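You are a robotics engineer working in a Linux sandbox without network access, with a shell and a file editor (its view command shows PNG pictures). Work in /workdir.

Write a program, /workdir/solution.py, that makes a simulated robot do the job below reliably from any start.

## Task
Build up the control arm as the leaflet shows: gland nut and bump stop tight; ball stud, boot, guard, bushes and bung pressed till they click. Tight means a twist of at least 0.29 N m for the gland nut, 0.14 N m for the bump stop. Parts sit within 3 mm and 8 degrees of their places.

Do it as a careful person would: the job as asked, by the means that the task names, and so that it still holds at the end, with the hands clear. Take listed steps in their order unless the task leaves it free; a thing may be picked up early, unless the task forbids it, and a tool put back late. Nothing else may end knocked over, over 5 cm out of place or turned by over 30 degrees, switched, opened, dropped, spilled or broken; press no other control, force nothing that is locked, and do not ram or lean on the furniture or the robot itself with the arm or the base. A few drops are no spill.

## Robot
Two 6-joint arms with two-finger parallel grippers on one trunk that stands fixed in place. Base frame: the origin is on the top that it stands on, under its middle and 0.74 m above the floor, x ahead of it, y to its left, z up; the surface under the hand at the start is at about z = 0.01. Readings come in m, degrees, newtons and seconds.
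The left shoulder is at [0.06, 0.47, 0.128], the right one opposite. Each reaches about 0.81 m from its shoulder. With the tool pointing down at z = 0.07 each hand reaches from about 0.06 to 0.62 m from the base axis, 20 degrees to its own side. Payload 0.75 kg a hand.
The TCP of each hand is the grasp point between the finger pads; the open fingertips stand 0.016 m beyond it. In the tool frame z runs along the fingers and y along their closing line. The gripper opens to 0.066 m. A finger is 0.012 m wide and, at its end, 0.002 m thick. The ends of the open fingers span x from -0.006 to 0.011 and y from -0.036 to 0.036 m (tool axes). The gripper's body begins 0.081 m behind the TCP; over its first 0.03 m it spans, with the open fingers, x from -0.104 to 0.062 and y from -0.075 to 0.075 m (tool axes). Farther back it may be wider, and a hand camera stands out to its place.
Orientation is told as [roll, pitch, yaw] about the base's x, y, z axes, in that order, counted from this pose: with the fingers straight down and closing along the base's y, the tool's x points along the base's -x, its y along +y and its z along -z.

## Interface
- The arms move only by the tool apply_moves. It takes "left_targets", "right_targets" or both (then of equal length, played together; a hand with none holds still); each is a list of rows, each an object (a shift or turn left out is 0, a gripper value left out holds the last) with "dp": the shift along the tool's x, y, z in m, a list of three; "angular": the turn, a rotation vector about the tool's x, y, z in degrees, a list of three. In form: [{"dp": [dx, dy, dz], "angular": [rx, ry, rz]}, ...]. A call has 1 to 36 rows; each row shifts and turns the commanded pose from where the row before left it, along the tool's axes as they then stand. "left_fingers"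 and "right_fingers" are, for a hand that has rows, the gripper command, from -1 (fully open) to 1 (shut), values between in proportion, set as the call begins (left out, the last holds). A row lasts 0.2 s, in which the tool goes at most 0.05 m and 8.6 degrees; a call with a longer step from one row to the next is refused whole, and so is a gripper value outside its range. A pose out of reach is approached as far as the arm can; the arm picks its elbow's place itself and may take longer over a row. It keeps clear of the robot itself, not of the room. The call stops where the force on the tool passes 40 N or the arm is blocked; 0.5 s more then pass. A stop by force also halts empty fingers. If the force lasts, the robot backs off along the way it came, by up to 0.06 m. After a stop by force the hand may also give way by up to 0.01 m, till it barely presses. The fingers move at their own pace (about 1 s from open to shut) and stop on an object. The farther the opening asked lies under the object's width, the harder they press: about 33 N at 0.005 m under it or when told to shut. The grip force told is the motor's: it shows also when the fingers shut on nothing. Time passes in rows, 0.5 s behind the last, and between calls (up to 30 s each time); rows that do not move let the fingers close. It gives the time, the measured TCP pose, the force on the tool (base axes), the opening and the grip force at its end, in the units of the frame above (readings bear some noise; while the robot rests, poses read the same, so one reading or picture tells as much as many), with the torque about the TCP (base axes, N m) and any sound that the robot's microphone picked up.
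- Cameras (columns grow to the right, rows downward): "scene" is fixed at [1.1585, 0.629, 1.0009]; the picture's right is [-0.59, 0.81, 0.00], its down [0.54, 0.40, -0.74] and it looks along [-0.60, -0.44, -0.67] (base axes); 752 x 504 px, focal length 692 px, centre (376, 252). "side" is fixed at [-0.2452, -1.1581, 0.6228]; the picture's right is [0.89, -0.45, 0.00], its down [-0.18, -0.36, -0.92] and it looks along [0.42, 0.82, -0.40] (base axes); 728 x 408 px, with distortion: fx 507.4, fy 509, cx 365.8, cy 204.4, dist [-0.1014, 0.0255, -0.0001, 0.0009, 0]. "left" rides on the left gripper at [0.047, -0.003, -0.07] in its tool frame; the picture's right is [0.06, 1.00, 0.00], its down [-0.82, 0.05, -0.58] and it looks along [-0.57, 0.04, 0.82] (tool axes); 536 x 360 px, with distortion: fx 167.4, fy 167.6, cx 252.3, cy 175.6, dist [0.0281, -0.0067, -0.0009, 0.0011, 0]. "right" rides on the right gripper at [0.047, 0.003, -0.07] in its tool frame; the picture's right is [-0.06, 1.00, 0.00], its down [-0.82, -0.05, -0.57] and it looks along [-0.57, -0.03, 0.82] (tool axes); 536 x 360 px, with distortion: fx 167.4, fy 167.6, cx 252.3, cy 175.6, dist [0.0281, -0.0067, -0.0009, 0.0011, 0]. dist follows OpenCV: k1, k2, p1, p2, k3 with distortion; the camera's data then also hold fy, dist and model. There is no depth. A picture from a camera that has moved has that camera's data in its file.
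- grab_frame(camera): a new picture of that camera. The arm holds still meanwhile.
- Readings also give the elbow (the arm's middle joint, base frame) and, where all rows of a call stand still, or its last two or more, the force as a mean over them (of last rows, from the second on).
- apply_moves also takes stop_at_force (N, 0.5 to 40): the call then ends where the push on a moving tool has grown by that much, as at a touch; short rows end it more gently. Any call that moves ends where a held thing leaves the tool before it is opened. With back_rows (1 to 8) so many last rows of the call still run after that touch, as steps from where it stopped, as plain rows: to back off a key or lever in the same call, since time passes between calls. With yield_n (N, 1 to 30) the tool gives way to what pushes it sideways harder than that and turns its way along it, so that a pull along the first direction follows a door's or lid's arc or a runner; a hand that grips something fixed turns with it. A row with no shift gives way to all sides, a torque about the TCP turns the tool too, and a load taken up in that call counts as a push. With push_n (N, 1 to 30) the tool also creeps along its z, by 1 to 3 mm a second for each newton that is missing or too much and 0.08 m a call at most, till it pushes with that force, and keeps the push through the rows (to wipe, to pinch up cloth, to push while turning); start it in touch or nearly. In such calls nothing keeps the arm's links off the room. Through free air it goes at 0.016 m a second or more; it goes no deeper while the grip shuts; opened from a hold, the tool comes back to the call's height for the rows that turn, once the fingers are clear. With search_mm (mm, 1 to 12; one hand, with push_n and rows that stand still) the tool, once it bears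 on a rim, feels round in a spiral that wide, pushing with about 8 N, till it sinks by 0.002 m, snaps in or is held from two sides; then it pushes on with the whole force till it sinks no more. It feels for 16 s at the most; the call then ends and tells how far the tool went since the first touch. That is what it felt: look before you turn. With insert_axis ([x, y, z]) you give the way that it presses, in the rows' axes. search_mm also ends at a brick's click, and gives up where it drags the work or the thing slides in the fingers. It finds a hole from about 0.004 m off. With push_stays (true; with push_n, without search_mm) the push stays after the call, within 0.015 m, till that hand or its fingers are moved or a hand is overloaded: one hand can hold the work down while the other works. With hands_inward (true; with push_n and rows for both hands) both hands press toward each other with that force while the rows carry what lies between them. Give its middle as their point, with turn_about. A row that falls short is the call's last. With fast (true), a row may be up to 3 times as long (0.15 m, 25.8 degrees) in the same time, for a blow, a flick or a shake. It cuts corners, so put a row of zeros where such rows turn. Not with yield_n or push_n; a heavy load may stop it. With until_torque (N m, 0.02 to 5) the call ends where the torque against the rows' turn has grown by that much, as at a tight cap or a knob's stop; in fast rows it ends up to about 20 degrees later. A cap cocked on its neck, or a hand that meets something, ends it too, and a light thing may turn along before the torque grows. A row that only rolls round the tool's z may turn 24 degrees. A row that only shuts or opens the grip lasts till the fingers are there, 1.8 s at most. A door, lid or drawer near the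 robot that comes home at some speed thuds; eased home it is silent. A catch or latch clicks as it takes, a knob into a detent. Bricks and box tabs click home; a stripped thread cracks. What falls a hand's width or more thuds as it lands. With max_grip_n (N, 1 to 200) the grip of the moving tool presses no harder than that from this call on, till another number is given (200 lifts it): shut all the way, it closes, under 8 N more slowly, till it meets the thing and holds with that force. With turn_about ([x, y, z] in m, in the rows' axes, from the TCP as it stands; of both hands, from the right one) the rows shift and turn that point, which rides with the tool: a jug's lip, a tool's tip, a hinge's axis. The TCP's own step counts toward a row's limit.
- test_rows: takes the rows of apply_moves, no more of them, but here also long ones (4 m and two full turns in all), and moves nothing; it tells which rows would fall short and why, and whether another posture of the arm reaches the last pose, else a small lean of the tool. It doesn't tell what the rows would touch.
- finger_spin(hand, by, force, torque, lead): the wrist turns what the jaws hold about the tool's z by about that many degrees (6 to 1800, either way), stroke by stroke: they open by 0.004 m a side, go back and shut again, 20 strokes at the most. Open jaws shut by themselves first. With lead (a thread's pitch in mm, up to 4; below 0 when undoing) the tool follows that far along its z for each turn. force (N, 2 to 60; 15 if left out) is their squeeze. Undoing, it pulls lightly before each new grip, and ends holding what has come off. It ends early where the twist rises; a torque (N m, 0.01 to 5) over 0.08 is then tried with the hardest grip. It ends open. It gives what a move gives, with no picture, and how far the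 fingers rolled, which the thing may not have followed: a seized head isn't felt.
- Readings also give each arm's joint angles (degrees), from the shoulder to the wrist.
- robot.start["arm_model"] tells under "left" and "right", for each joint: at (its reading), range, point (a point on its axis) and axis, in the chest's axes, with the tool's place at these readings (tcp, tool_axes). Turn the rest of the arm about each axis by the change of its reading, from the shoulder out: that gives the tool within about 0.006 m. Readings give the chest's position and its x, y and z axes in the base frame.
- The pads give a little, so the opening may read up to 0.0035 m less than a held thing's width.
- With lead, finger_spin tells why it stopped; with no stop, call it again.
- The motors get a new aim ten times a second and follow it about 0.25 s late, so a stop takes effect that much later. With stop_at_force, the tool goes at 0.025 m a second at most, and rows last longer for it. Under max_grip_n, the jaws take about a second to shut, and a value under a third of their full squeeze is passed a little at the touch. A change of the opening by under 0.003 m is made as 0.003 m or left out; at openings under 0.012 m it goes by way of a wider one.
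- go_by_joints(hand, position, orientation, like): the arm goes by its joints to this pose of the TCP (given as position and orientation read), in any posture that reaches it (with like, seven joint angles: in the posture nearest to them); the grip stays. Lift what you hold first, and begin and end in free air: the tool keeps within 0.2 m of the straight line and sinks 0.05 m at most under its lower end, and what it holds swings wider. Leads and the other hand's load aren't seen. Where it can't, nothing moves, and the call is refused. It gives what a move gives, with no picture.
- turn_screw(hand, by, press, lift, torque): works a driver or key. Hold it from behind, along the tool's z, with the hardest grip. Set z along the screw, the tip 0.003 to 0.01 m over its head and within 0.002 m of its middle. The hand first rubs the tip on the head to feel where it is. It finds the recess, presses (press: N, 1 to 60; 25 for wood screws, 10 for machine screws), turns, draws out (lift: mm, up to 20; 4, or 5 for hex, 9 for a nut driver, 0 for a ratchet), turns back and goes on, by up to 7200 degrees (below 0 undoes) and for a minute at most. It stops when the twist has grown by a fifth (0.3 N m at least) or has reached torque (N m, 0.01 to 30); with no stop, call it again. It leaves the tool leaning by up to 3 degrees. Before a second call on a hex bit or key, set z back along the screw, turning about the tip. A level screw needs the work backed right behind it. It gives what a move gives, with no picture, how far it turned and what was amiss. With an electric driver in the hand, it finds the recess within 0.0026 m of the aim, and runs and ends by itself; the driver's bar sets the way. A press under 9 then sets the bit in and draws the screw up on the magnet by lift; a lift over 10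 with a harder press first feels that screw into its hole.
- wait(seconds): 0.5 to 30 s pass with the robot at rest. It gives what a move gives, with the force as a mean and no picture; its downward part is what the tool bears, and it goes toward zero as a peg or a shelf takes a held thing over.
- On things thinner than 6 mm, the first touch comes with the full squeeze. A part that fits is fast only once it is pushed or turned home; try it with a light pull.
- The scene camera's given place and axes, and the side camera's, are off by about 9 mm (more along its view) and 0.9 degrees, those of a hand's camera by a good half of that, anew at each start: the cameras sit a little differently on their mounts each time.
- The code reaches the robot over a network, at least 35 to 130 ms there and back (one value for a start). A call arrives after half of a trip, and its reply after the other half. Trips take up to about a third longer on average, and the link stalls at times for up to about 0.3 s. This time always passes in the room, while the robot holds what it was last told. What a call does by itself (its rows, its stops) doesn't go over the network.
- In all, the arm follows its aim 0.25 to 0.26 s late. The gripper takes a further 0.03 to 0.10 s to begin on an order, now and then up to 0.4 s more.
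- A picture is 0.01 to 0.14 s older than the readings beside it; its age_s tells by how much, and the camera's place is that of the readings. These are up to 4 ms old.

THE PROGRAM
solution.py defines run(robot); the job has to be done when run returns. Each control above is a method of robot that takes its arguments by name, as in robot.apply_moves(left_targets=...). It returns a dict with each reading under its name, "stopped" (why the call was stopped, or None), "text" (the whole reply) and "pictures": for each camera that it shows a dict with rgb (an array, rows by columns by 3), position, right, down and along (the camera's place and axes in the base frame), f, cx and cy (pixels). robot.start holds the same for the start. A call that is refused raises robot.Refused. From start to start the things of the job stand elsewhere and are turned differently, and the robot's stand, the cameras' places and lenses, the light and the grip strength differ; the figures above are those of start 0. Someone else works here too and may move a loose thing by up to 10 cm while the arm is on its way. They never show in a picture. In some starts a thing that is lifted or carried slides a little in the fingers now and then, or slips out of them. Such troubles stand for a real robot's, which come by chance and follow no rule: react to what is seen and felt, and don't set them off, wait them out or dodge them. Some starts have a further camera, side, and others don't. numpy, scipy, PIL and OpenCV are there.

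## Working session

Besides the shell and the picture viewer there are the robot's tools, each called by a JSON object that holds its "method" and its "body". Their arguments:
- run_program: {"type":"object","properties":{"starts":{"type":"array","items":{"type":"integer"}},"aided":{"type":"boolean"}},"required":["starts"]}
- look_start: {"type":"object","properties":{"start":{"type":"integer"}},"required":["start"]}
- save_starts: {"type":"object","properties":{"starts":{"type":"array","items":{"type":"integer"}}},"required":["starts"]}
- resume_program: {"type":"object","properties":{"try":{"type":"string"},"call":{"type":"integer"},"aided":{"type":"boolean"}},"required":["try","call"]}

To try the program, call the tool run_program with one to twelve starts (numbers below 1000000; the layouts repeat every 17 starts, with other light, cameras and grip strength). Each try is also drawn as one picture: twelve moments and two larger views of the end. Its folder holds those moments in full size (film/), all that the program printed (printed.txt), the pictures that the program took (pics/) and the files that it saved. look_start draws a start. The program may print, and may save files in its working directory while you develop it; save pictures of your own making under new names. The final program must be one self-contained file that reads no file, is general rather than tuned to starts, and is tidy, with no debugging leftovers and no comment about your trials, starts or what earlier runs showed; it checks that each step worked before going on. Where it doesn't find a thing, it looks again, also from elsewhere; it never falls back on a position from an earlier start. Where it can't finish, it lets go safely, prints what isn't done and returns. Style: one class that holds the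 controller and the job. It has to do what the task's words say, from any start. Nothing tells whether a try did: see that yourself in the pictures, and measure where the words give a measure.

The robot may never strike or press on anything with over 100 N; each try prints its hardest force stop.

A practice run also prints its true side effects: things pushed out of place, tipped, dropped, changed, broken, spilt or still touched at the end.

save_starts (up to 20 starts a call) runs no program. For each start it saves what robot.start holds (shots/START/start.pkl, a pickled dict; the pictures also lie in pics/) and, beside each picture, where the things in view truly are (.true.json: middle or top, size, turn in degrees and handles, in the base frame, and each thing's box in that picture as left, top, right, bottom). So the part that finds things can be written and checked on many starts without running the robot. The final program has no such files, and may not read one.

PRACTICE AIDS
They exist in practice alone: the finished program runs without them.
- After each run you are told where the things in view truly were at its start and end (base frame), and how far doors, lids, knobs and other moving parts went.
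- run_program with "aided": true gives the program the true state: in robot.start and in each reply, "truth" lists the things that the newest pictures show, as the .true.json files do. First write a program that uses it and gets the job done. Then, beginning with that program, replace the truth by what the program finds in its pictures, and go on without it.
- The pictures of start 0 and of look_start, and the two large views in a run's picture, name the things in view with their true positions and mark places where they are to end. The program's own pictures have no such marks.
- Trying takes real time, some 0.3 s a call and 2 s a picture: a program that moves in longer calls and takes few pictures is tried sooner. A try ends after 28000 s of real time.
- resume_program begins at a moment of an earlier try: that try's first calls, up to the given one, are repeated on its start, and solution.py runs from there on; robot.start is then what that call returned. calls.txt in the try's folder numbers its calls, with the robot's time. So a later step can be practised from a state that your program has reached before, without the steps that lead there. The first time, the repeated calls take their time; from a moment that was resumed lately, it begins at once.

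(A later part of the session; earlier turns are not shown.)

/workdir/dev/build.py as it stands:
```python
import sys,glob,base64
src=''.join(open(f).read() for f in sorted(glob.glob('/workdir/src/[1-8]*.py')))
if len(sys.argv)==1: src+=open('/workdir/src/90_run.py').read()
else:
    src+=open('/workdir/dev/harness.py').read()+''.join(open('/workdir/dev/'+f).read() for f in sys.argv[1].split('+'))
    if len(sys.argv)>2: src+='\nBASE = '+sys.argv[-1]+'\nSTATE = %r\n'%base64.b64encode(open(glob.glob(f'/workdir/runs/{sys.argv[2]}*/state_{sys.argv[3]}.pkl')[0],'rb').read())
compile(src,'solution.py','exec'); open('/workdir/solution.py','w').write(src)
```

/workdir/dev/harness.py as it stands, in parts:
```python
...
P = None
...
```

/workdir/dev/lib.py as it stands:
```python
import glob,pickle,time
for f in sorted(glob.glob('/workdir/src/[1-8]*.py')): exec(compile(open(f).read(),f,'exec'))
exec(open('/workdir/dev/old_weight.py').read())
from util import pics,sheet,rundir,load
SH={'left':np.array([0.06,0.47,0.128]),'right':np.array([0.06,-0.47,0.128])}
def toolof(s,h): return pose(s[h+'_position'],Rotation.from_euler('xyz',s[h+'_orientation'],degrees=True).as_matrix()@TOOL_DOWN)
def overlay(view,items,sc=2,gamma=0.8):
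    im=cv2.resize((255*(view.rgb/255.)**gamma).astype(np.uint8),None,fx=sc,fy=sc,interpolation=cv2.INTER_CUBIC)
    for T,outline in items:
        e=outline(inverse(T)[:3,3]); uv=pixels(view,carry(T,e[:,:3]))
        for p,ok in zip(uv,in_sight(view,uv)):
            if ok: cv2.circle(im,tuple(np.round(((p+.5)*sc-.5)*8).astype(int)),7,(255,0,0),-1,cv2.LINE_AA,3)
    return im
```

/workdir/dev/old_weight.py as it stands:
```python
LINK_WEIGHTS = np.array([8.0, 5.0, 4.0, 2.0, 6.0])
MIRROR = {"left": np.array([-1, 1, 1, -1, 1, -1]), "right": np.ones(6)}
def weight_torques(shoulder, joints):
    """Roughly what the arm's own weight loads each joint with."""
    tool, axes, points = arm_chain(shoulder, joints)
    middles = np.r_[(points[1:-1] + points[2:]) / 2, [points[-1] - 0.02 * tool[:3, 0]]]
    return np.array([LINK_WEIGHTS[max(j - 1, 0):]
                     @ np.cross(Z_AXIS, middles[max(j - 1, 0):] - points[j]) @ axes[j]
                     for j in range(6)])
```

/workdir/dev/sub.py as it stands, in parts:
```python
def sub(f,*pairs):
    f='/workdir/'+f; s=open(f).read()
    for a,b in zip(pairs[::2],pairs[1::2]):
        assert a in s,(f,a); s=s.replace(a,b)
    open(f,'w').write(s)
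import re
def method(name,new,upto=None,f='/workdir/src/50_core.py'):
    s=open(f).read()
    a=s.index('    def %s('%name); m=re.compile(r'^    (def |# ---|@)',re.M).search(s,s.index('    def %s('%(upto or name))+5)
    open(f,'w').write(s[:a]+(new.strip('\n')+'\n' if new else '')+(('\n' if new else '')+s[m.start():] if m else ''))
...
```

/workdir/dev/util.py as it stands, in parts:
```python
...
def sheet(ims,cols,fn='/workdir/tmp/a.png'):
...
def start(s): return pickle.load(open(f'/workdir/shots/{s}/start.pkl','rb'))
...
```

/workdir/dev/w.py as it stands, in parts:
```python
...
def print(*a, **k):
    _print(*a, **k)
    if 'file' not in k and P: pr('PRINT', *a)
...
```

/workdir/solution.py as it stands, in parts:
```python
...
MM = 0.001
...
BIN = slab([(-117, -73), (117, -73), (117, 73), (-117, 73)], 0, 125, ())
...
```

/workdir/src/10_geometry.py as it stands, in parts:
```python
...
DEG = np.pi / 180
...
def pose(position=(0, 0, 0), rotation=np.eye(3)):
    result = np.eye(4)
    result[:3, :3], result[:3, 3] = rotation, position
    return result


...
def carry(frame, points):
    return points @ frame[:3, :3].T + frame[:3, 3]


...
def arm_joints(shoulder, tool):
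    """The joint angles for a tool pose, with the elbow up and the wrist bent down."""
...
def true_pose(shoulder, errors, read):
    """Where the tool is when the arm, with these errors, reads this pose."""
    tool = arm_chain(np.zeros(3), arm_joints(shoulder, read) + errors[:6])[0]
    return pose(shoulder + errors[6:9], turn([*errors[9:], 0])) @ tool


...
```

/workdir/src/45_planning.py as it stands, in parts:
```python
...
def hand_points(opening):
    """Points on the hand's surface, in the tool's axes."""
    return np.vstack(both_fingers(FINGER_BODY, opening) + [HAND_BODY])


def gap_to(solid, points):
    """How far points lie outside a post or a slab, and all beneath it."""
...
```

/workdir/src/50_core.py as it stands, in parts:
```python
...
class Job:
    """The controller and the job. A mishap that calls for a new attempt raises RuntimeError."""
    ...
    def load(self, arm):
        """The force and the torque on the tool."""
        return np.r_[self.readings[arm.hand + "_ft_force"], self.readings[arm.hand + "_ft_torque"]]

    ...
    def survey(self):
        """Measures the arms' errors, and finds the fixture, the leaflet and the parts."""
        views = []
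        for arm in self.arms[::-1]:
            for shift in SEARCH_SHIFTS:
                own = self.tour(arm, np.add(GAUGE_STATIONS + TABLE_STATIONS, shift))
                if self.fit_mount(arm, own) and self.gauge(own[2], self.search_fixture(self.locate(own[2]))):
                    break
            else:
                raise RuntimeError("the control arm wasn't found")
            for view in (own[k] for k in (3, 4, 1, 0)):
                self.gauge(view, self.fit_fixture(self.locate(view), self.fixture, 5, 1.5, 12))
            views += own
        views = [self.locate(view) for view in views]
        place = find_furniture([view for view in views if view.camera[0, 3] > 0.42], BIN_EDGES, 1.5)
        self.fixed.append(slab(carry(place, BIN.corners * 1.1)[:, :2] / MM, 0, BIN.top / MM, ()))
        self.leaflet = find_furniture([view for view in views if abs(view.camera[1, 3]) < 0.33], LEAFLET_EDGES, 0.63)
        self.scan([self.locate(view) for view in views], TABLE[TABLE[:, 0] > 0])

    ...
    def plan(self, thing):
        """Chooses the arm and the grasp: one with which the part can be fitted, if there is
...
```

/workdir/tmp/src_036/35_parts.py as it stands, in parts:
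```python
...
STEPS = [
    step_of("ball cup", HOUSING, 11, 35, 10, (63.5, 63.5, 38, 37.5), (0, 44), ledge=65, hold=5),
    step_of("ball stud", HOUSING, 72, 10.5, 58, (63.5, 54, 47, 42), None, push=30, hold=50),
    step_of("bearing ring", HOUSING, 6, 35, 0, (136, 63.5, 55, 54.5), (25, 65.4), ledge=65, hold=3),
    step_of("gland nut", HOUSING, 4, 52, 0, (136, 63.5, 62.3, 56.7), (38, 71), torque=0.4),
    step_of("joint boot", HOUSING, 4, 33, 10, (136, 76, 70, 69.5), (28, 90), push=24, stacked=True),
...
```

```bash
cd /workdir/dev; cp -r ../src ../tmp/src_044; cat > t_screw.py <<'E'
import re,glob,sys
for f in sorted(glob.glob('/workdir/runs/%s*/out.txt'%sys.argv[1])):
    o=f[18:25]; last=''
    for l in open(f):
        if 'CHECKPOINT' in l and ('nut' in l or 'stop' in l): o+='\n   '
        m=re.search(r'finish/screw/(roll|tighten/roll) tip \[([^\]]*)\] w([\d.]+).*Tz ([-\d.]+) q6 ([-\d.]+)(.*)',l)
        if 'tighten/roll' in last and 'tighten/roll' not in l: o+=' T'+re.search(r'Tz (\S+)',last)[1]
        if m and m[1]=='roll' and 'shut' in last: o+=' z%.0f/w%.0f%s'%(float(m[2].split()[2]),float(m[3]),'!' if 'stopped' in m[6] else '')
        last=l
    print(o)
E
python3 t_screw.py 044; n=$(grep -m1 "PRINT bump" ../runs/044_start49/out.txt | sed 's/^\[\([0-9]*\).*/\1/'); m=$(grep -m1 "STEP bump" ../runs/044_start49/out.txt | sed 's/^\[\([0-9]*\).*/\1/'); echo $m $n; W=135 ./lg 44 49 $m $n 'inhand|local|engage|probe/sink|take' 
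```

```text
start31
    z67/w51 z61/w52 z61/w52 z63/w52 z62/w52! T0.44
    z64/w32 z59/w33 z58/w33 z60/w32 z56/w32 z61/w32! T0.27
start34
    z65/w51 z64/w51 z65/w51 z62/w52 z62/w52! T0.52
    z63/w33 z58/w32 z59/w32 z60/w32 z61/w32 z62/w32! T0.23
start38
    z67/w52 z63/w52 z61/w51 z67/w50 z63/w51! T0.6
    z62/w32 z60/w32 z60/w33 z61/w33 z58/w32 z61/w32! T0.25
start40
    z66/w52 z64/w52 z62/w52 z62/w52 z62/w52! T0.57
    z65/w32 z60/w33 z59/w33 z58/w32 z60/w32 z59/w32! T0.25
start44
    z62/w51 z63/w52 z62/w52 z67/w50 z62/w52! T0.54
    z63/w32 z60/w33 z60/w33 z58/w32 z57/w33 z60/w32! T0.23
start46
    z66/w52! z61/w51 z62/w52 z61/w52 z63/w51! T0.19 z62/w52! T0.42
    z63/w32 z61/w33 z62/w33 z60/w32 z61/w32 z62/w32! T0.25
start47
    z66/w52 z63/w51 z61/w52! z67/w52! z64/w52 z64/w51 z60/w51! T0.7
    z62/w33 z61/w32 z59/w33 z60/w32 z60/w32! T0.08 z60/w32 z61/w32! T0.25
start49
    z66/w52 z62/w51 z61/w51 z61/w51 z62/w51! T0.51
    z66/w32 z62/w31 z64/w32 z58/w32 z62/w32! z61/w33 z62/w32 z58/w32 z63/w32! T0.24
572 654
[582 827s] . r pick/take/lift tip [509.2 -415.2 4. -0.7 -0.1] w32.2 F [-2.6, -0.5, -0.3] 
[583 828s] . r pick/take/shut tip [509.2 -415.2 4. -0.7 -0.1] w32.2 F [-2.0, 0.1, -0.8] 
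[584 829s] . r pick/take/lift part [508. -414.8 27.9 1.2 0.1] w32.2 F [-0.2, -0.3, -3.7] 
[585 829s] inhand 0.81/53 [-0.5, -0.2, 0.1, -0.0, -0.0, 0.0] grip 3.8 at [0.509, -0.415, 0.048] [([0.506, -0.416, 0.048], 2)]
[588 835s] inhand 0.73/47 [-0.1, -0.0, 0.1, 0.1, -0.2, 0.0] grip 3.9 at [0.334, -0.044, 0.099] [([0.335, -0.046, 0.099], 0)]
[588 835s] local [-0.7 -0.8 -0.2 -0.2 -0.1] 0.74/118
[589 836s] . r engage/sink part [1. 1.4 68. 0.1 -0.2] w32.2 F [1.5, 2.4, 0.3] 
[590 837s] . r engage/sink part [-0.5 -0.8 61.6 0.3 0.1] w32.2 F [0.4, 2.1, 2.8] 
[591 839s] . r engage/press part [-0.4 -0.7 61.6 0.3 0.1] w32.2 F [0.8, 2.7, 3.5] {'push_n': 4} 
[614 871s] . r probe/sink tip [2.7 3. 109.9 0.5 0.8] w0.0 F [3.3, 5.0, 0.3] 
[615 872s] . r probe/sink tip [1.8 0.4 102.8 0.4 0.3] w0.0 F [2.7, 3.2, 0.7] 
[616 872s] . r probe/sink tip [0.3 -1.7 98.8 0.1 -0.1] w0.0 F [1.9, 4.0, 0.8] 
[617 873s] . r probe/sink tip [1.5 0.1 96.7 0.4 0.4] w0.0 F [1.3, 2.2, 0.7] 
[618 874s] . r probe/sink tip [0.9 0.8 94. 0.3 0.6] w0.0 F [0.0, 0.0, 1.9] 
[619 875s] . r probe/sink tip [-0.7 -1.7 86.9 -0.5 -0.7] w0.0 F [-2.8, -4.5, -0.9] 
[637 895s] . r probe/sink tip [0.9 -0.3 108.6 0.3 0.2] w0.0 F [2.6, 4.2, 0.4] 
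[638 896s] . r probe/sink tip [0.9 -0.2 105.2 0.5 0.3] w0.0 F [2.0, 2.7, 0.3] 
[639 897s] . r probe/sink tip [1.2 0.5 104.5 0.5 0.6] w0.0 F [0.9, 1.6, 0.6] 
[640 898s] . r probe/sink tip [0.4 0.8 100.3 0. 0.3] w0.0 F [0.5, 0.2, 1.4] 
[641 899s] . r probe/sink tip [-0.1 -0.5 96.2 -0.4 -0.2] w0.0 F [-1.5, -2.8, -0.6] 
[642 900s] . r probe/sink tip [1.4 0.8 93.6 -0. -0.] w0.0 F [0.7, -0.2, 1.2] 
[643 901s] . r probe/sink tip [1.1 -1.1 86.1 -0. -0.2] w0.0 F [0.1, 2.4, 1.3] 
[646 904s] . r take_back tip [331. -48.4 106.5 -0.3 -1.2] w57.1 F [-0.1, -0.7, -1.9] 
[647 905s] . r take_back/sink tip [332.6 -45. 98.4 0.3 -0.1] w57.1 F [3.1, 5.2, 0.8] 
[648 906s] . r take_back/sink tip [331.7 -44.8 85.8 0.4 0.4] w57.1 F [2.3, 4.3, 0.0] 
[649 907s] . r take_back/sink tip [330.6 -45.7 74.7 0.5 0.7] w57.1 F [1.5, 3.2, 0.3] 
[650 908s] . r take_back/sink tip [330.2 -46. 72.5 0.3 0.5] w57.1 F [-2.1, -2.6, -0.5] 
[651 909s] . r take_back/sink tip [330.8 -45.4 68.1 0.3 0.3] w57.1 F [-0.8, -1.9, -0.4] 
[652 910s] . r take_back/sink tip [330.5 -45.6 66.5 0.2 0.2] w57.1 F [-0.9, -1.0, 0.8] 
[653 911s] . r take_back/take/lift tip [329.9 -46.8 64.3 -0. -0.4] w0.0 F [-2.8, -3.6, -0.3] 
[654 912s] . r take_back/take/shut tip [329.9 -46.7 64.4 -0. -0.4] w0.0 F [-2.3, -3.0, 0.1] 
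```

```bash
cd /workdir/dev; W=200 ./lg 44 49 591 606; W=200 ./lg 44 49 654 700 'INSPECT|plan|close'
```

```text
[591 839s] . r engage/press part [-0.4 -0.7 61.6 0.3 0.1] w32.2 F [0.8, 2.7, 3.5] {'push_n': 4} 
[592 840s] . r screw/shut tip [-2.5 -3.9 65.5 -0.8 -0.8] w32.4 F [0.2, 1.4, 0.8] Tz 0.01 q6 0.3 
[593 842s] . r screw/roll tip [-4.4 0.2 65.6 -1. -1.] w32.4 F [0.1, 1.2, 0.2] Tz -0.02 q6 129.4 
[594 843s] . r screw tip [-2.8 -0.6 65.6 -1. -0.9] w49.4 F [0.8, 0.7, 0.9] Tz -0.03 q6 129.7 
[595 844s] . r screw/lift tip [-3.7 -3. 66.6 -1.2 -1.6] w49.4 F [-0.6, -0.5, -1.2] Tz -0.03 q6 129.9 
[596 847s] . r screw/roll tip [-1.4 -3.3 69.7 -1.4 -1.6] w49.4 F [-1.6, -1.6, -1.0] Tz 0.01 q6 -149.6 
[597 848s] . r screw/sink tip [2. 0.6 60.9 -0.2 -0.1] w49.4 F [3.2, 4.1, -0.2] Tz 0.01 q6 -149.9 
[598 850s] . r screw/shut tip [1.9 0.5 60.2 -0.1 -0.1] w31.0 F [2.4, 2.9, -0.5] Tz 0.0 q6 -149.9 
[599 850s] . r screw/shut tip [1.9 0.4 60.3 -0.1 -0.1] w31.0 F [2.4, 3.2, -0.8] Tz 0.04 q6 -149.9 
[600 853s] . r screw/roll tip [-1.9 1.8 62. -0.1 -0.1] w30.7 F [-0.3, 1.7, 0.2] Tz -0.05 q6 129.8 
[601 854s] . r screw tip [-1.9 1.8 62.1 -0.1 -0.1] w48.7 F [1.3, 1.6, 0.1] Tz -0.01 q6 130.0 
[602 855s] . r screw/lift tip [-2.9 0. 65. -0.4 -0.6] w48.7 F [0.4, 0.6, -2.0] Tz -0.01 q6 130.0 
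[603 858s] . r screw/roll tip [1.5 1. 72. 0.1 0.1] w48.7 F [1.2, 3.0, -0.1] Tz -0.01 q6 -149.6 
[604 859s] . r screw/sink tip [0.9 0. 66.6 0.2 0.1] w48.7 F [2.1, 4.1, 0.2] Tz 0.0 q6 -149.7 
[605 860s] . r screw/sink tip [1.2 1. 66.2 0.3 0.4] w48.7 F [-0.2, -1.4, -0.4] Tz 0.04 q6 -149.7 
[606 861s] . r screw/sink tip [0.7 1.2 66. 0.2 0.4] w48.7 F [0.6, 1.1, 0.8] Tz 0.02 q6 -149.6 
[665 940s] INSPECT [331. -46.] None [([0.442, -0.031, 0.026], 96)] 96/72:0.00/0 96/-168:0.00/0 96/-24:0.00/0 96/-2:0.03/-20 96/110:0.06/-64
[678 988s] INSPECT [440. -32.] bstop(0.441,-0.030,tilt96,z28)0.84 [([0.442, -0.031, 0.026], 96)] 96/-169:0.84/42 96/-169:0.83/40 96/54:0.55/-10 96/26:0.46/-27 96/-132:0.43/-31
[678 988s] plan bstop(0.441,-0.030,tilt96,z28)0.84 right move cost 59.7 lean 76 q [54. 41. 67. -16. 58. 49.]
[681 995s] close bstop(0.440,-0.031,tilt96,z28)0.94 lift -0.3 [([0.442, -0.031, 0.026], 96)]
```

```bash
cd /workdir/dev; W=170 ./lg 44 49 607 613; W=170 ./lg 44 49 620 635 'shut|roll'; for f in ../runs/0[34]*/out.txt; do sed -n '/STEP bump/,/STEP drain/p' $f | grep -A2 "engage/press" | grep -B1 -A1 -m1 "screw/shut" | sed 's/.* \(part\|tip\) \[/[/; s/  */ /g; s/ w[0-9.]*//; s/{.*//; s/Tz.*//' | tr '\n' ' ' | sed 's/$/\n/'; done | grep . | cut -c1-170
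```

```text
[607 862s] . r screw/sink tip [-0.9 -1. 59.7 -0.2 0.] w48.7 F [-2.2, -2.2, -0.2] Tz 0.0 q6 -149.6 
[608 864s] . r screw/shut tip [-2.6 -0.7 57.9 -0.5 -0.2] w7.4 F [-1.5, -2.2, 2.0] Tz -0.04 q6 -149.7 
[609 865s] . r screw/shut tip [-2.6 -0.7 57.9 -0.5 -0.2] w7.4 F [-1.0, -1.3, 2.3] Tz -0.04 q6 -149.7 
[610 866s] . r let_go tip [-2.3 -0.9 57.8 -0.5 -0.3] w56.9 F [-0.5, 0.6, 0.9] 
[611 868s] . r let_go/lift tip [-2.7 -3.2 97.9 -1.2 -1.5] w56.9 F [0.1, 0.5, -2.0] 
[612 869s] . r probe tip [-0.3 0.1 110.1 -0.3 -0.2] w0.0 F [1.7, 1.4, -1.3] 
[613 870s] . r probe tip [-0.2 0.2 110.5 -0.3 -0.2] w0.0 F [1.0, 0.5, -1.6] 
[624 880s] . r screw/roll tip [-1.4 -2.7 113.3 -1.2 -1.7] w48.7 F [1.0, 2.4, -0.7] Tz 0.02 q6 -149.8 
[631 889s] . r screw/shut tip [-1.7 -0.1 57.3 -0.7 -0.5] w7.4 F [-2.6, -3.5, 0.5] Tz -0.04 q6 -150.0 
[632 890s] . r screw/shut tip [-1.7 -0.1 57.3 -0.7 -0.5] w7.4 F [-2.2, -3.1, 1.3] Tz 0.03 q6 -150.0 
[-1.5 0.9 59.8 -0.4 0.1] F [0.0, 2.4, 1.5]  [-1.7 1. 65.8 0.5 0.4] F [0.9, 1.8, 0.8]  [-1.8 -0.4 65.3 0.2 -0.4] F [-1.0, -5.4, 7.4]  
[-0.5 0.2 59.7 -0. 0. ] F [-2.4, 3.0, 7.5]  [ 0.3 -0.8 66.1 0.5 -0.3] F [-0.8, 1.0, 6.3]  [-2.5 1. 65. -0.5 0.8] F [-8.4, 11.6, 9.8]  
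[-1.2 -1. 60.7 0.1 0.2] F [-1.0, -1.6, 1.5]  [-0.9 -1.2 64.7 0.2 -0.5] F [-0.3, -1.0, 0.4]  [-2.3 -1.3 62.9 -0.5 0.1] F [-3.5, 2.9, 7.8]  
[-0.5 0.2 60.9 0.6 0.4] F [0.2, 1.0, -0.6]  [-0.6 0.2 65.3 -0.5 0.4] F [0.9, 1.1, 0.4]  [ 0. 2.5 65.3 -0.6 -0. ] F [-2.9, -4.7, 1.4]  
[ 0.5 0. 60.4 -0.1 -0.1] F [0.1, 0.4, 4.4]  [ 0.4 -0.1 64.1 0.7 -0.1] F [0.8, -0.8, 8.4]  [ 0.6 -0.1 63.3 0.1 0.4] F [-3.0, 5.9, 7.9]  
[-0.7 -1. 61.8 0.1 0.1] F [-1.2, -0.2, 5.4]  [-2. 0.2 63.9 -0.3 -0.1] F [-0.1, -0.3, 3.5]  [ 1.6 -1.1 63.5 -0.3 -0.1] F [0.8, -3.3, 1.6]  
[-1. 0.4 62. -0.8 -0.3] F [2.0, -2.3, 5.2]  [-0.5 1.4 67.7 1.1 0.7] F [3.7, -2.0, 4.5]  [-0.8 -1.3 67. 0.6 -0.6] F [-3.1, -13.6, 8.5]  
[-0.1 0.6 60.4 -0.3 -0.9] F [1.9, 0.9, 4.0]  [-0.1 1.1 65. 0.6 0.8] F [1.4, 0.9, 3.5]  [ 0.2 -2.1 64.4 0.4 -0.5] F [-3.2, -8.6, 9.4]  
[-0.5 0.7 59.4 0.1 -0.2] F [-0.3, -0.5, 4.3]  [-0.6 0.6 63.7 0.5 0.3] F [0.4, 0.7, 5.1]  [-0.4 2. 63.4 0.5 -0.2] F [-0.6, -1.7, 6.2]  
[-0.3 -0. 60. -0.2 0.1] F [-1.2, 1.2, 3.6]  [ 0.9 -1.4 63.8 0.6 -0.4] F [-0.7, 2.2, 0.9]  [-1.2 0.6 62.4 -0.1 1. ] F [-8.5, 11.3, 7.3]  
[-0.2 0.6 60.1 0.2 -0.1] F [-1.3, 0.9, 3.3]  [-0. 1.2 65.5 0.2 0.7] F [-0.7, 0.8, 2.2]  [ 0.9 -3.5 64.8 -0.3 -1.1] F [-4.5, -11.6, 10.9]  
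[-0.9 0.3 59.7 0.1 -0.2] F [-0.2, -0.9, 9.2]  [-0.5 1.6 64.3 0.4 0.9] F [-0.2, -0.2, 10.6]  [-0.9 -0.7 63.4 -0. -0.2] F [-4.6, -9.6, 9.5]  
[-0.6 0.6 60.2 0. -0.1] F [-2.0, -2.7, 10.1]  [-0.4 0.9 64.5 0.1 0.8] F [-1.5, -1.8, 10.6]  [-0.9 -0.8 63.4 -0.2 -0.1] F [-8.3, -13.6, 11.9]  
[-0.6 -0.8 60. 0. 0.2] F [-0.4, 1.4, 7.2]  [-1.1 -0.5 63.4 0.7 -0.5] F [0.0, 0.1, 7.2]  [ 0. -0.9 62.4 0.2 -0.1] F [-3.5, 3.5, 11.1]  
[-0.4 -0.7 61.6 0.3 0.1] F [0.8, 2.7, 3.5]  [-2.5 -3.9 65.5 -0.8 -0.8] F [0.2, 1.4, 0.8]  [-4.4 0.2 65.6 -1. -1. ] F [0.1, 1.2, 0.2]  
```

```bash
cd /workdir/dev; n=$(grep -m1 "PRINT bush" ../runs/044_start47/out.txt | sed 's/^\[\([0-9]*\).*/\1/'); W=170 ./lg 44 47 $((n-10)) $((n+2));  W=170 ./lg 44 47 $((n+2)) $((n+22)) 'INSP|plan|close|sink'; n=$(grep -m1 "PRINT bush" ../runs/044_start46/out.txt | sed 's/^\[\([0-9]*\).*/\1/'); W=170 ./lg 44 46 $((n-2)) $n;  W=200 ./lg 44 46 $n $((n+120)) 'INSP|plan|PRINT'
```

```text
[458 588s] . r probe/let_go/lift tip [3. 2.5 82.6 0.3 0.3] w15.9 F [-0.2, 1.1, -1.4] 
[459 589s] . r lift tip [3.7 3. 87.3 0.3 0.3] w15.9 F [-0.2, 0.0, -1.9] 
[459 589s] CHECKPOINT 459 STEP bush sleeve
[459 589s] plan bsleeve(0.635,-0.400)0.87 right fit cost 5.4 lean 10 q [9. 46. 54. -7. 72. 41.]
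[460 593s] . r approach/travel tip [635.7 -399.7 112. 9.3 -3.4] w66.0 F [0.3, 0.5, 0.4] 
[461 593s] scan + bsleeve(0.634,-0.400)0.83 -
[462 594s] . r pick tip [636. -399.1 61.9 9. -4.9] w66.0 F [0.3, -0.1, 1.7] 
[463 594s] close bsleeve(0.634,-0.400)0.83 lift -0.7 [([0.633, -0.401, 0.024], 0), ([0.435, -0.155, 0.046], 0)]
[464 596s] . r pick tip [635. -399. 59.3 8.9 -4.9] w41.0 F [-3.7, -0.5, -0.6] 
[465 597s] . r pick/sink tip [634.7 -399.8 52.2 8.5 -5.1] w41.0 F [-3.0, -0.4, 1.0] 
[466 598s] . r pick/sink tip [632.7 -399.4 37.7 8.4 -4.9] w41.0 F [1.4, 0.4, 0.4] 
[467 599s] . r pick/sink tip [634.6 -399.6 34.6 8.9 -4.9] w41.0 F [-0.3, 1.9, 4.5] 
[468 600s] . r pick/sink tip [635.7 -400.1 34.6 9.5 -5.3] w41.0 F [1.5, 2.0, 13.3] 
[468 600s] PRINT bush sleeve: the fingers didn't get round it; trying again
[469 601s] . r back_off/let_go/relax/exert tip [638.3 -400. 37.6 10. -5.1] w41.0 F [-0.3, 0.9, -0.4] 
[470 602s] . r back_off/let_go tip [638.6 -400.5 37.8 10.1 -5.3] w51.0 F [-4.4, -0.8, -0.7] 
[475 611s] INSPECT [634. -400.] bsleeve(0.635,-0.401)0.86 [([0.633, -0.401, 0.024], 0), ([0.435, -0.155, 0.046], 0)] 0/0:0.86/84 90/-140:0.40/-42 90/40:0.40/-43 90/144:0.
[475 611s] plan bsleeve(0.635,-0.401)0.86 right fit cost 5.7 lean 10 q [10. 50. 46. -10. 80. 71.]
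[478 619s] close bsleeve(0.634,-0.401)0.93 lift -0.0 [([0.633, -0.401, 0.024], 0), ([0.435, -0.155, 0.046], 0)]
[480 622s] . r pick/sink tip [635.9 -401.4 52.6 5. -8.7] w41.0 F [1.7, 0.6, 1.6] 
[481 623s] . r pick/sink tip [633.1 -401.5 35.4 4.4 -8.8] w41.0 F [3.3, 0.2, 0.6] 
[482 624s] . r pick/sink tip [634.6 -400.8 30.3 5. -8.5] w41.0 F [4.3, 1.2, 0.5] 
[490 636s] . r engage/sink part [2.9 -0.2 84.6 -0.2 -0.5] w16.9 F [0.0, -0.5, 1.2] 
[460 624s] . r pick/take/lift part [390.8 -403.4 30.6 1.4 0.3] w16.8 F [0.6, 0.3, -3.5] 
[461 624s] inhand 0.92/83 [-0.3, 0.4, -0.3, 0.2, -0.3, 0.0] grip 30.3 at [0.392, -0.403, 0.055] [([0.392, -0.402, 0.055], 1), ([0.203, -0.3, 0.024], 0)]
[462 626s] . r hover/travel part [437.3 -256.8 116.2 -0.9 -0.1] w0.0 F [-2.3, 0.3, -0.7] {'stopped': 'row 8 (right hand): the held thing left the tool; the commanded pose
[462 626s] PRINT bush sleeve: it slipped out of the fingers; trying again
[462 626s] PRINT bush sleeve: it slipped out of the fingers; trying again
[502 664s] PRINT bush sleeve: it didn't go home; trying again
[512 686s] INSPECT [436. -258.] None [([0.448, -0.375, 0.009], 90), ([0.203, -0.3, 0.024], 0)] 81/177:0.55/-14 90/-0:0.51/-27 90/0:0.49/-31 90/180:0.47/-37 90/-99:0.43/-51
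[530 744s] INSPECT [447. -378.] bsleeve(0.448,-0.374,tilt90,z9)0.80 [([0.448, -0.375, 0.009], 90), ([0.203, -0.3, 0.024], 0)] 90/98:0.80/126 90/98:0.80/124 90/-82:0.79/123 90/-82:0.79/122
[530 744s] plan bsleeve(0.448,-0.374,tilt90,z9)0.80 right move cost 54.9 lean 90 q [16. 19. 106. -0. 55. -82.]
[562 799s] INSPECT [440. -410.] bsleeve(0.440,-0.408,tilt90,z9)0.85 [([0.44, -0.407, 0.009], 90), ([0.203, -0.3, 0.024], 0)] 90/180:0.85/150 90/-0:0.74/88 90/-0:0.74/88 90/180:0.74/87
[562 799s] plan bsleeve(0.440,-0.408,tilt90,z9)0.85 right move cost 54.0 lean 90 q [9. 15. 112. 0. 53. 10.]
```

```bash
cd /workdir/dev; cat > t_b.py <<'E'
from lib import *
for f in sorted(glob.glob('/workdir/runs/044*')):
    st=pickle.load(open(sorted(glob.glob(f+'/state_*'))[0],'rb')); print(f[-7:],st['fixed'][-1].corners.mean(0).round(3),st['leaflet'][:2,3].round(3))
st=pickle.load(open('/workdir/runs/044_start47/state_459.pkl','rb')); arm=st['arms'][1]; print(st['fixed'][-1].corners.round(3))
L=load((44,47)); ims=[]
for e in L:
    if e['n'] in (468,482):
        T=true_pose(arm.shoulder,arm.errors,toolof(e['reply'],'right')); P=hand_points(.041); g=gap_to(st['fixed'][-1],carry(T,P)); k=g.argsort()[:3]; print(g[k],P[k],carry(T,P[k]),e['reply']['right_ft_force'],e['reply']['right_ft_torque'])
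    if e['n'] in (461,463): ims.append(e['pic']['rgb'])
sheet(ims,2)
E
python3 t_b.py
```

```text
start31 [ 0.671 -0.579  0.   ] [0.638 0.021]
start34 [ 0.725 -0.627  0.   ] [ 0.665 -0.132]
start38 [ 0.725 -0.534  0.   ] [0.692 0.03 ]
start40 [ 0.62  -0.633  0.   ] [ 0.626 -0.042]
start44 [ 0.617 -0.582  0.   ] [ 0.596 -0.063]
start46 [ 0.725 -0.633  0.   ] [ 0.608 -0.102]
start47 [ 0.719 -0.531  0.   ] [0.719 0.096]
start49 [ 0.725 -0.633  0.   ] [ 0.704 -0.099]
[[ 0.591 -0.613  0.   ]
 [ 0.849 -0.61   0.   ]
 [ 0.847 -0.449  0.   ]
 [ 0.589 -0.452  0.   ]]
[0.0051 0.0055 0.0083] [[-0.024  -0.0455 -0.045 ]
 [ 0.     -0.075  -0.081 ]
 [-0.022  -0.0465 -0.078 ]] [[ 0.625  -0.4467  0.0992]
 [ 0.5839 -0.4572  0.1299]
 [ 0.6173 -0.4436  0.1313]] [1.5, 2.0, 13.3] [-0.92, 0.41, -0.28]
[0.008  0.008  0.0095] [[-0.04   -0.075  -0.081 ]
 [-0.04   -0.055  -0.081 ]
 [-0.0487 -0.035  -0.081 ]] [[ 0.5818 -0.4598  0.133 ]
 [ 0.5992 -0.4498  0.133 ]
 [ 0.6208 -0.4472  0.1345]] [4.3, 1.2, 0.5] [0.0, 0.14, -0.04]
```

```bash
cd /workdir/dev; cat > t_b.py <<'E'
from lib import *
from util import start
for f in sorted(glob.glob('/workdir/runs/044*'))+sorted(glob.glob('/workdir/runs/039_start[34][36]')):
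    st=pickle.load(open(f+'/state_54.pkl','rb')); j=Job(SimpleNamespace(start=start(6))); vars(j).update(st); B=j.fixed[-1]
    for t in j.things:
        if t.name!='nest' and gap_to(B,t.middle)<.13:
            j.todo=STEPS[[s.name for s in STEPS].index(t.name):]; o=[]
            for top in (.125,.135):
                B.top=top; p=j.plan(t); o.append((round(p.cost,1),p.fitting,round(np.arccos(min(1,-p.grasp[2,2]))/DEG),(arm_joints(p.arm.shoulder,t.pose@p.grasp)/DEG).round()))
            print(f[-7:],t.name,t.middle.round(3),o)
E
python3 t_b.py
```

```text
start31 bush sleeve [ 0.508 -0.506  0.024] [(np.float64(2.8), True, 10, array([ -4.,  19., 101.,  -3.,  51.,  13.])), (np.float64(6.3), True, 20, array([ -3.,  14., 110.,  -7.,  36.,  17.]))]
start38 bush sleeve [ 0.466 -0.38   0.024] [(np.float64(0.0), True, 0, array([ 12.,  19., 100.,   0.,  61.,  -3.])), (np.float64(0.0), True, 0, array([ 12.,  19., 100.,   0.,  61.,  -3.]))]
start46 large arm bush [ 0.487 -0.449  0.022] [(np.float64(0.0), True, 0, array([ 3., 21., 96.,  0., 64.,  3.])), (np.float64(0.0), True, 0, array([ 3., 21., 96.,  0., 64.,  3.]))]
start46 small arm bush [ 0.611 -0.461  0.022] [(np.float64(1.4), True, 0, array([ 1., 45., 52.,  0., 82.,  1.])), (np.float64(1.4), True, 0, array([ 1., 45., 52.,  0., 82.,  1.]))]
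start47 drain bung [ 0.481 -0.379  0.01 ] [(np.float64(0.1), True, 0, array([12., 23., 97.,  0., 60., -3.])), (np.float64(0.1), True, 0, array([12., 23., 97.,  0., 60., -3.]))]
start47 small arm bush [ 0.568 -0.326  0.022] [(np.float64(0.2), True, 0, array([16., 40., 63.,  0., 77.,  1.])), (np.float64(0.2), True, 0, array([16., 40., 63.,  0., 77.,  1.]))]
start47 bush sleeve [ 0.635 -0.4    0.024] [(np.float64(5.4), True, 10, array([ 9., 46., 54., -7., 72., 41.])), (np.float64(8.5), True, 20, array([ 14.,  47.,  53., -20.,  75.,  78.]))]
start43 bump stop [ 0.499 -0.33   0.02 ] [(np.float64(20.3), False, 0, array([ 18.,  28.,  88.,   0.,  64., -12.])), (np.float64(20.3), False, 0, array([ 18.,  28.,  88.,   0.,  64., -12.]))]
start46 large arm bush [ 0.487 -0.448  0.022] [(np.float64(0.0), True, 0, array([ 3., 20., 96.,  0., 64.,  3.])), (np.float64(0.0), True, 0, array([ 3., 20., 96.,  0., 64.,  3.]))]
start46 small arm bush [ 0.611 -0.461  0.022] [(np.float64(1.6), True, 0, array([ 1., 45., 52.,  0., 82.,  1.])), (np.float64(1.6), True, 0, array([ 1., 45., 52.,  0., 82.,  1.]))]
```

```bash
cd /workdir/dev; cat > e5.py <<'E'
from sub import *
sub('src/50_core.py','0, BIN.top / MM, ()))','0, BIN.top / MM + 8, ()))')
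E
python3 e5.py; python3 build.py; awk 'length>120' ../solution.py | wc -l; python3 -m pyflakes ../solution.py 2>&1 | head; grep -c "^class " ../solution.py; grep -n "open(\|pickle\|truth" ../solution.py; tail -8 ../solution.py; rm -rf ../tmp/src_045; cp -r ../src ../tmp/src_045
```

```text
0
python3.13: No module named pyflakes
1
            print("The control arm is built up.")
        except (LookupError, RuntimeError) as failure:
            print(f"Stopped, since {failure}. Not done: {', '.join(step.name for step in self.todo)}.")
        self.withdraw()


def run(robot):
    Job(robot).build()
```

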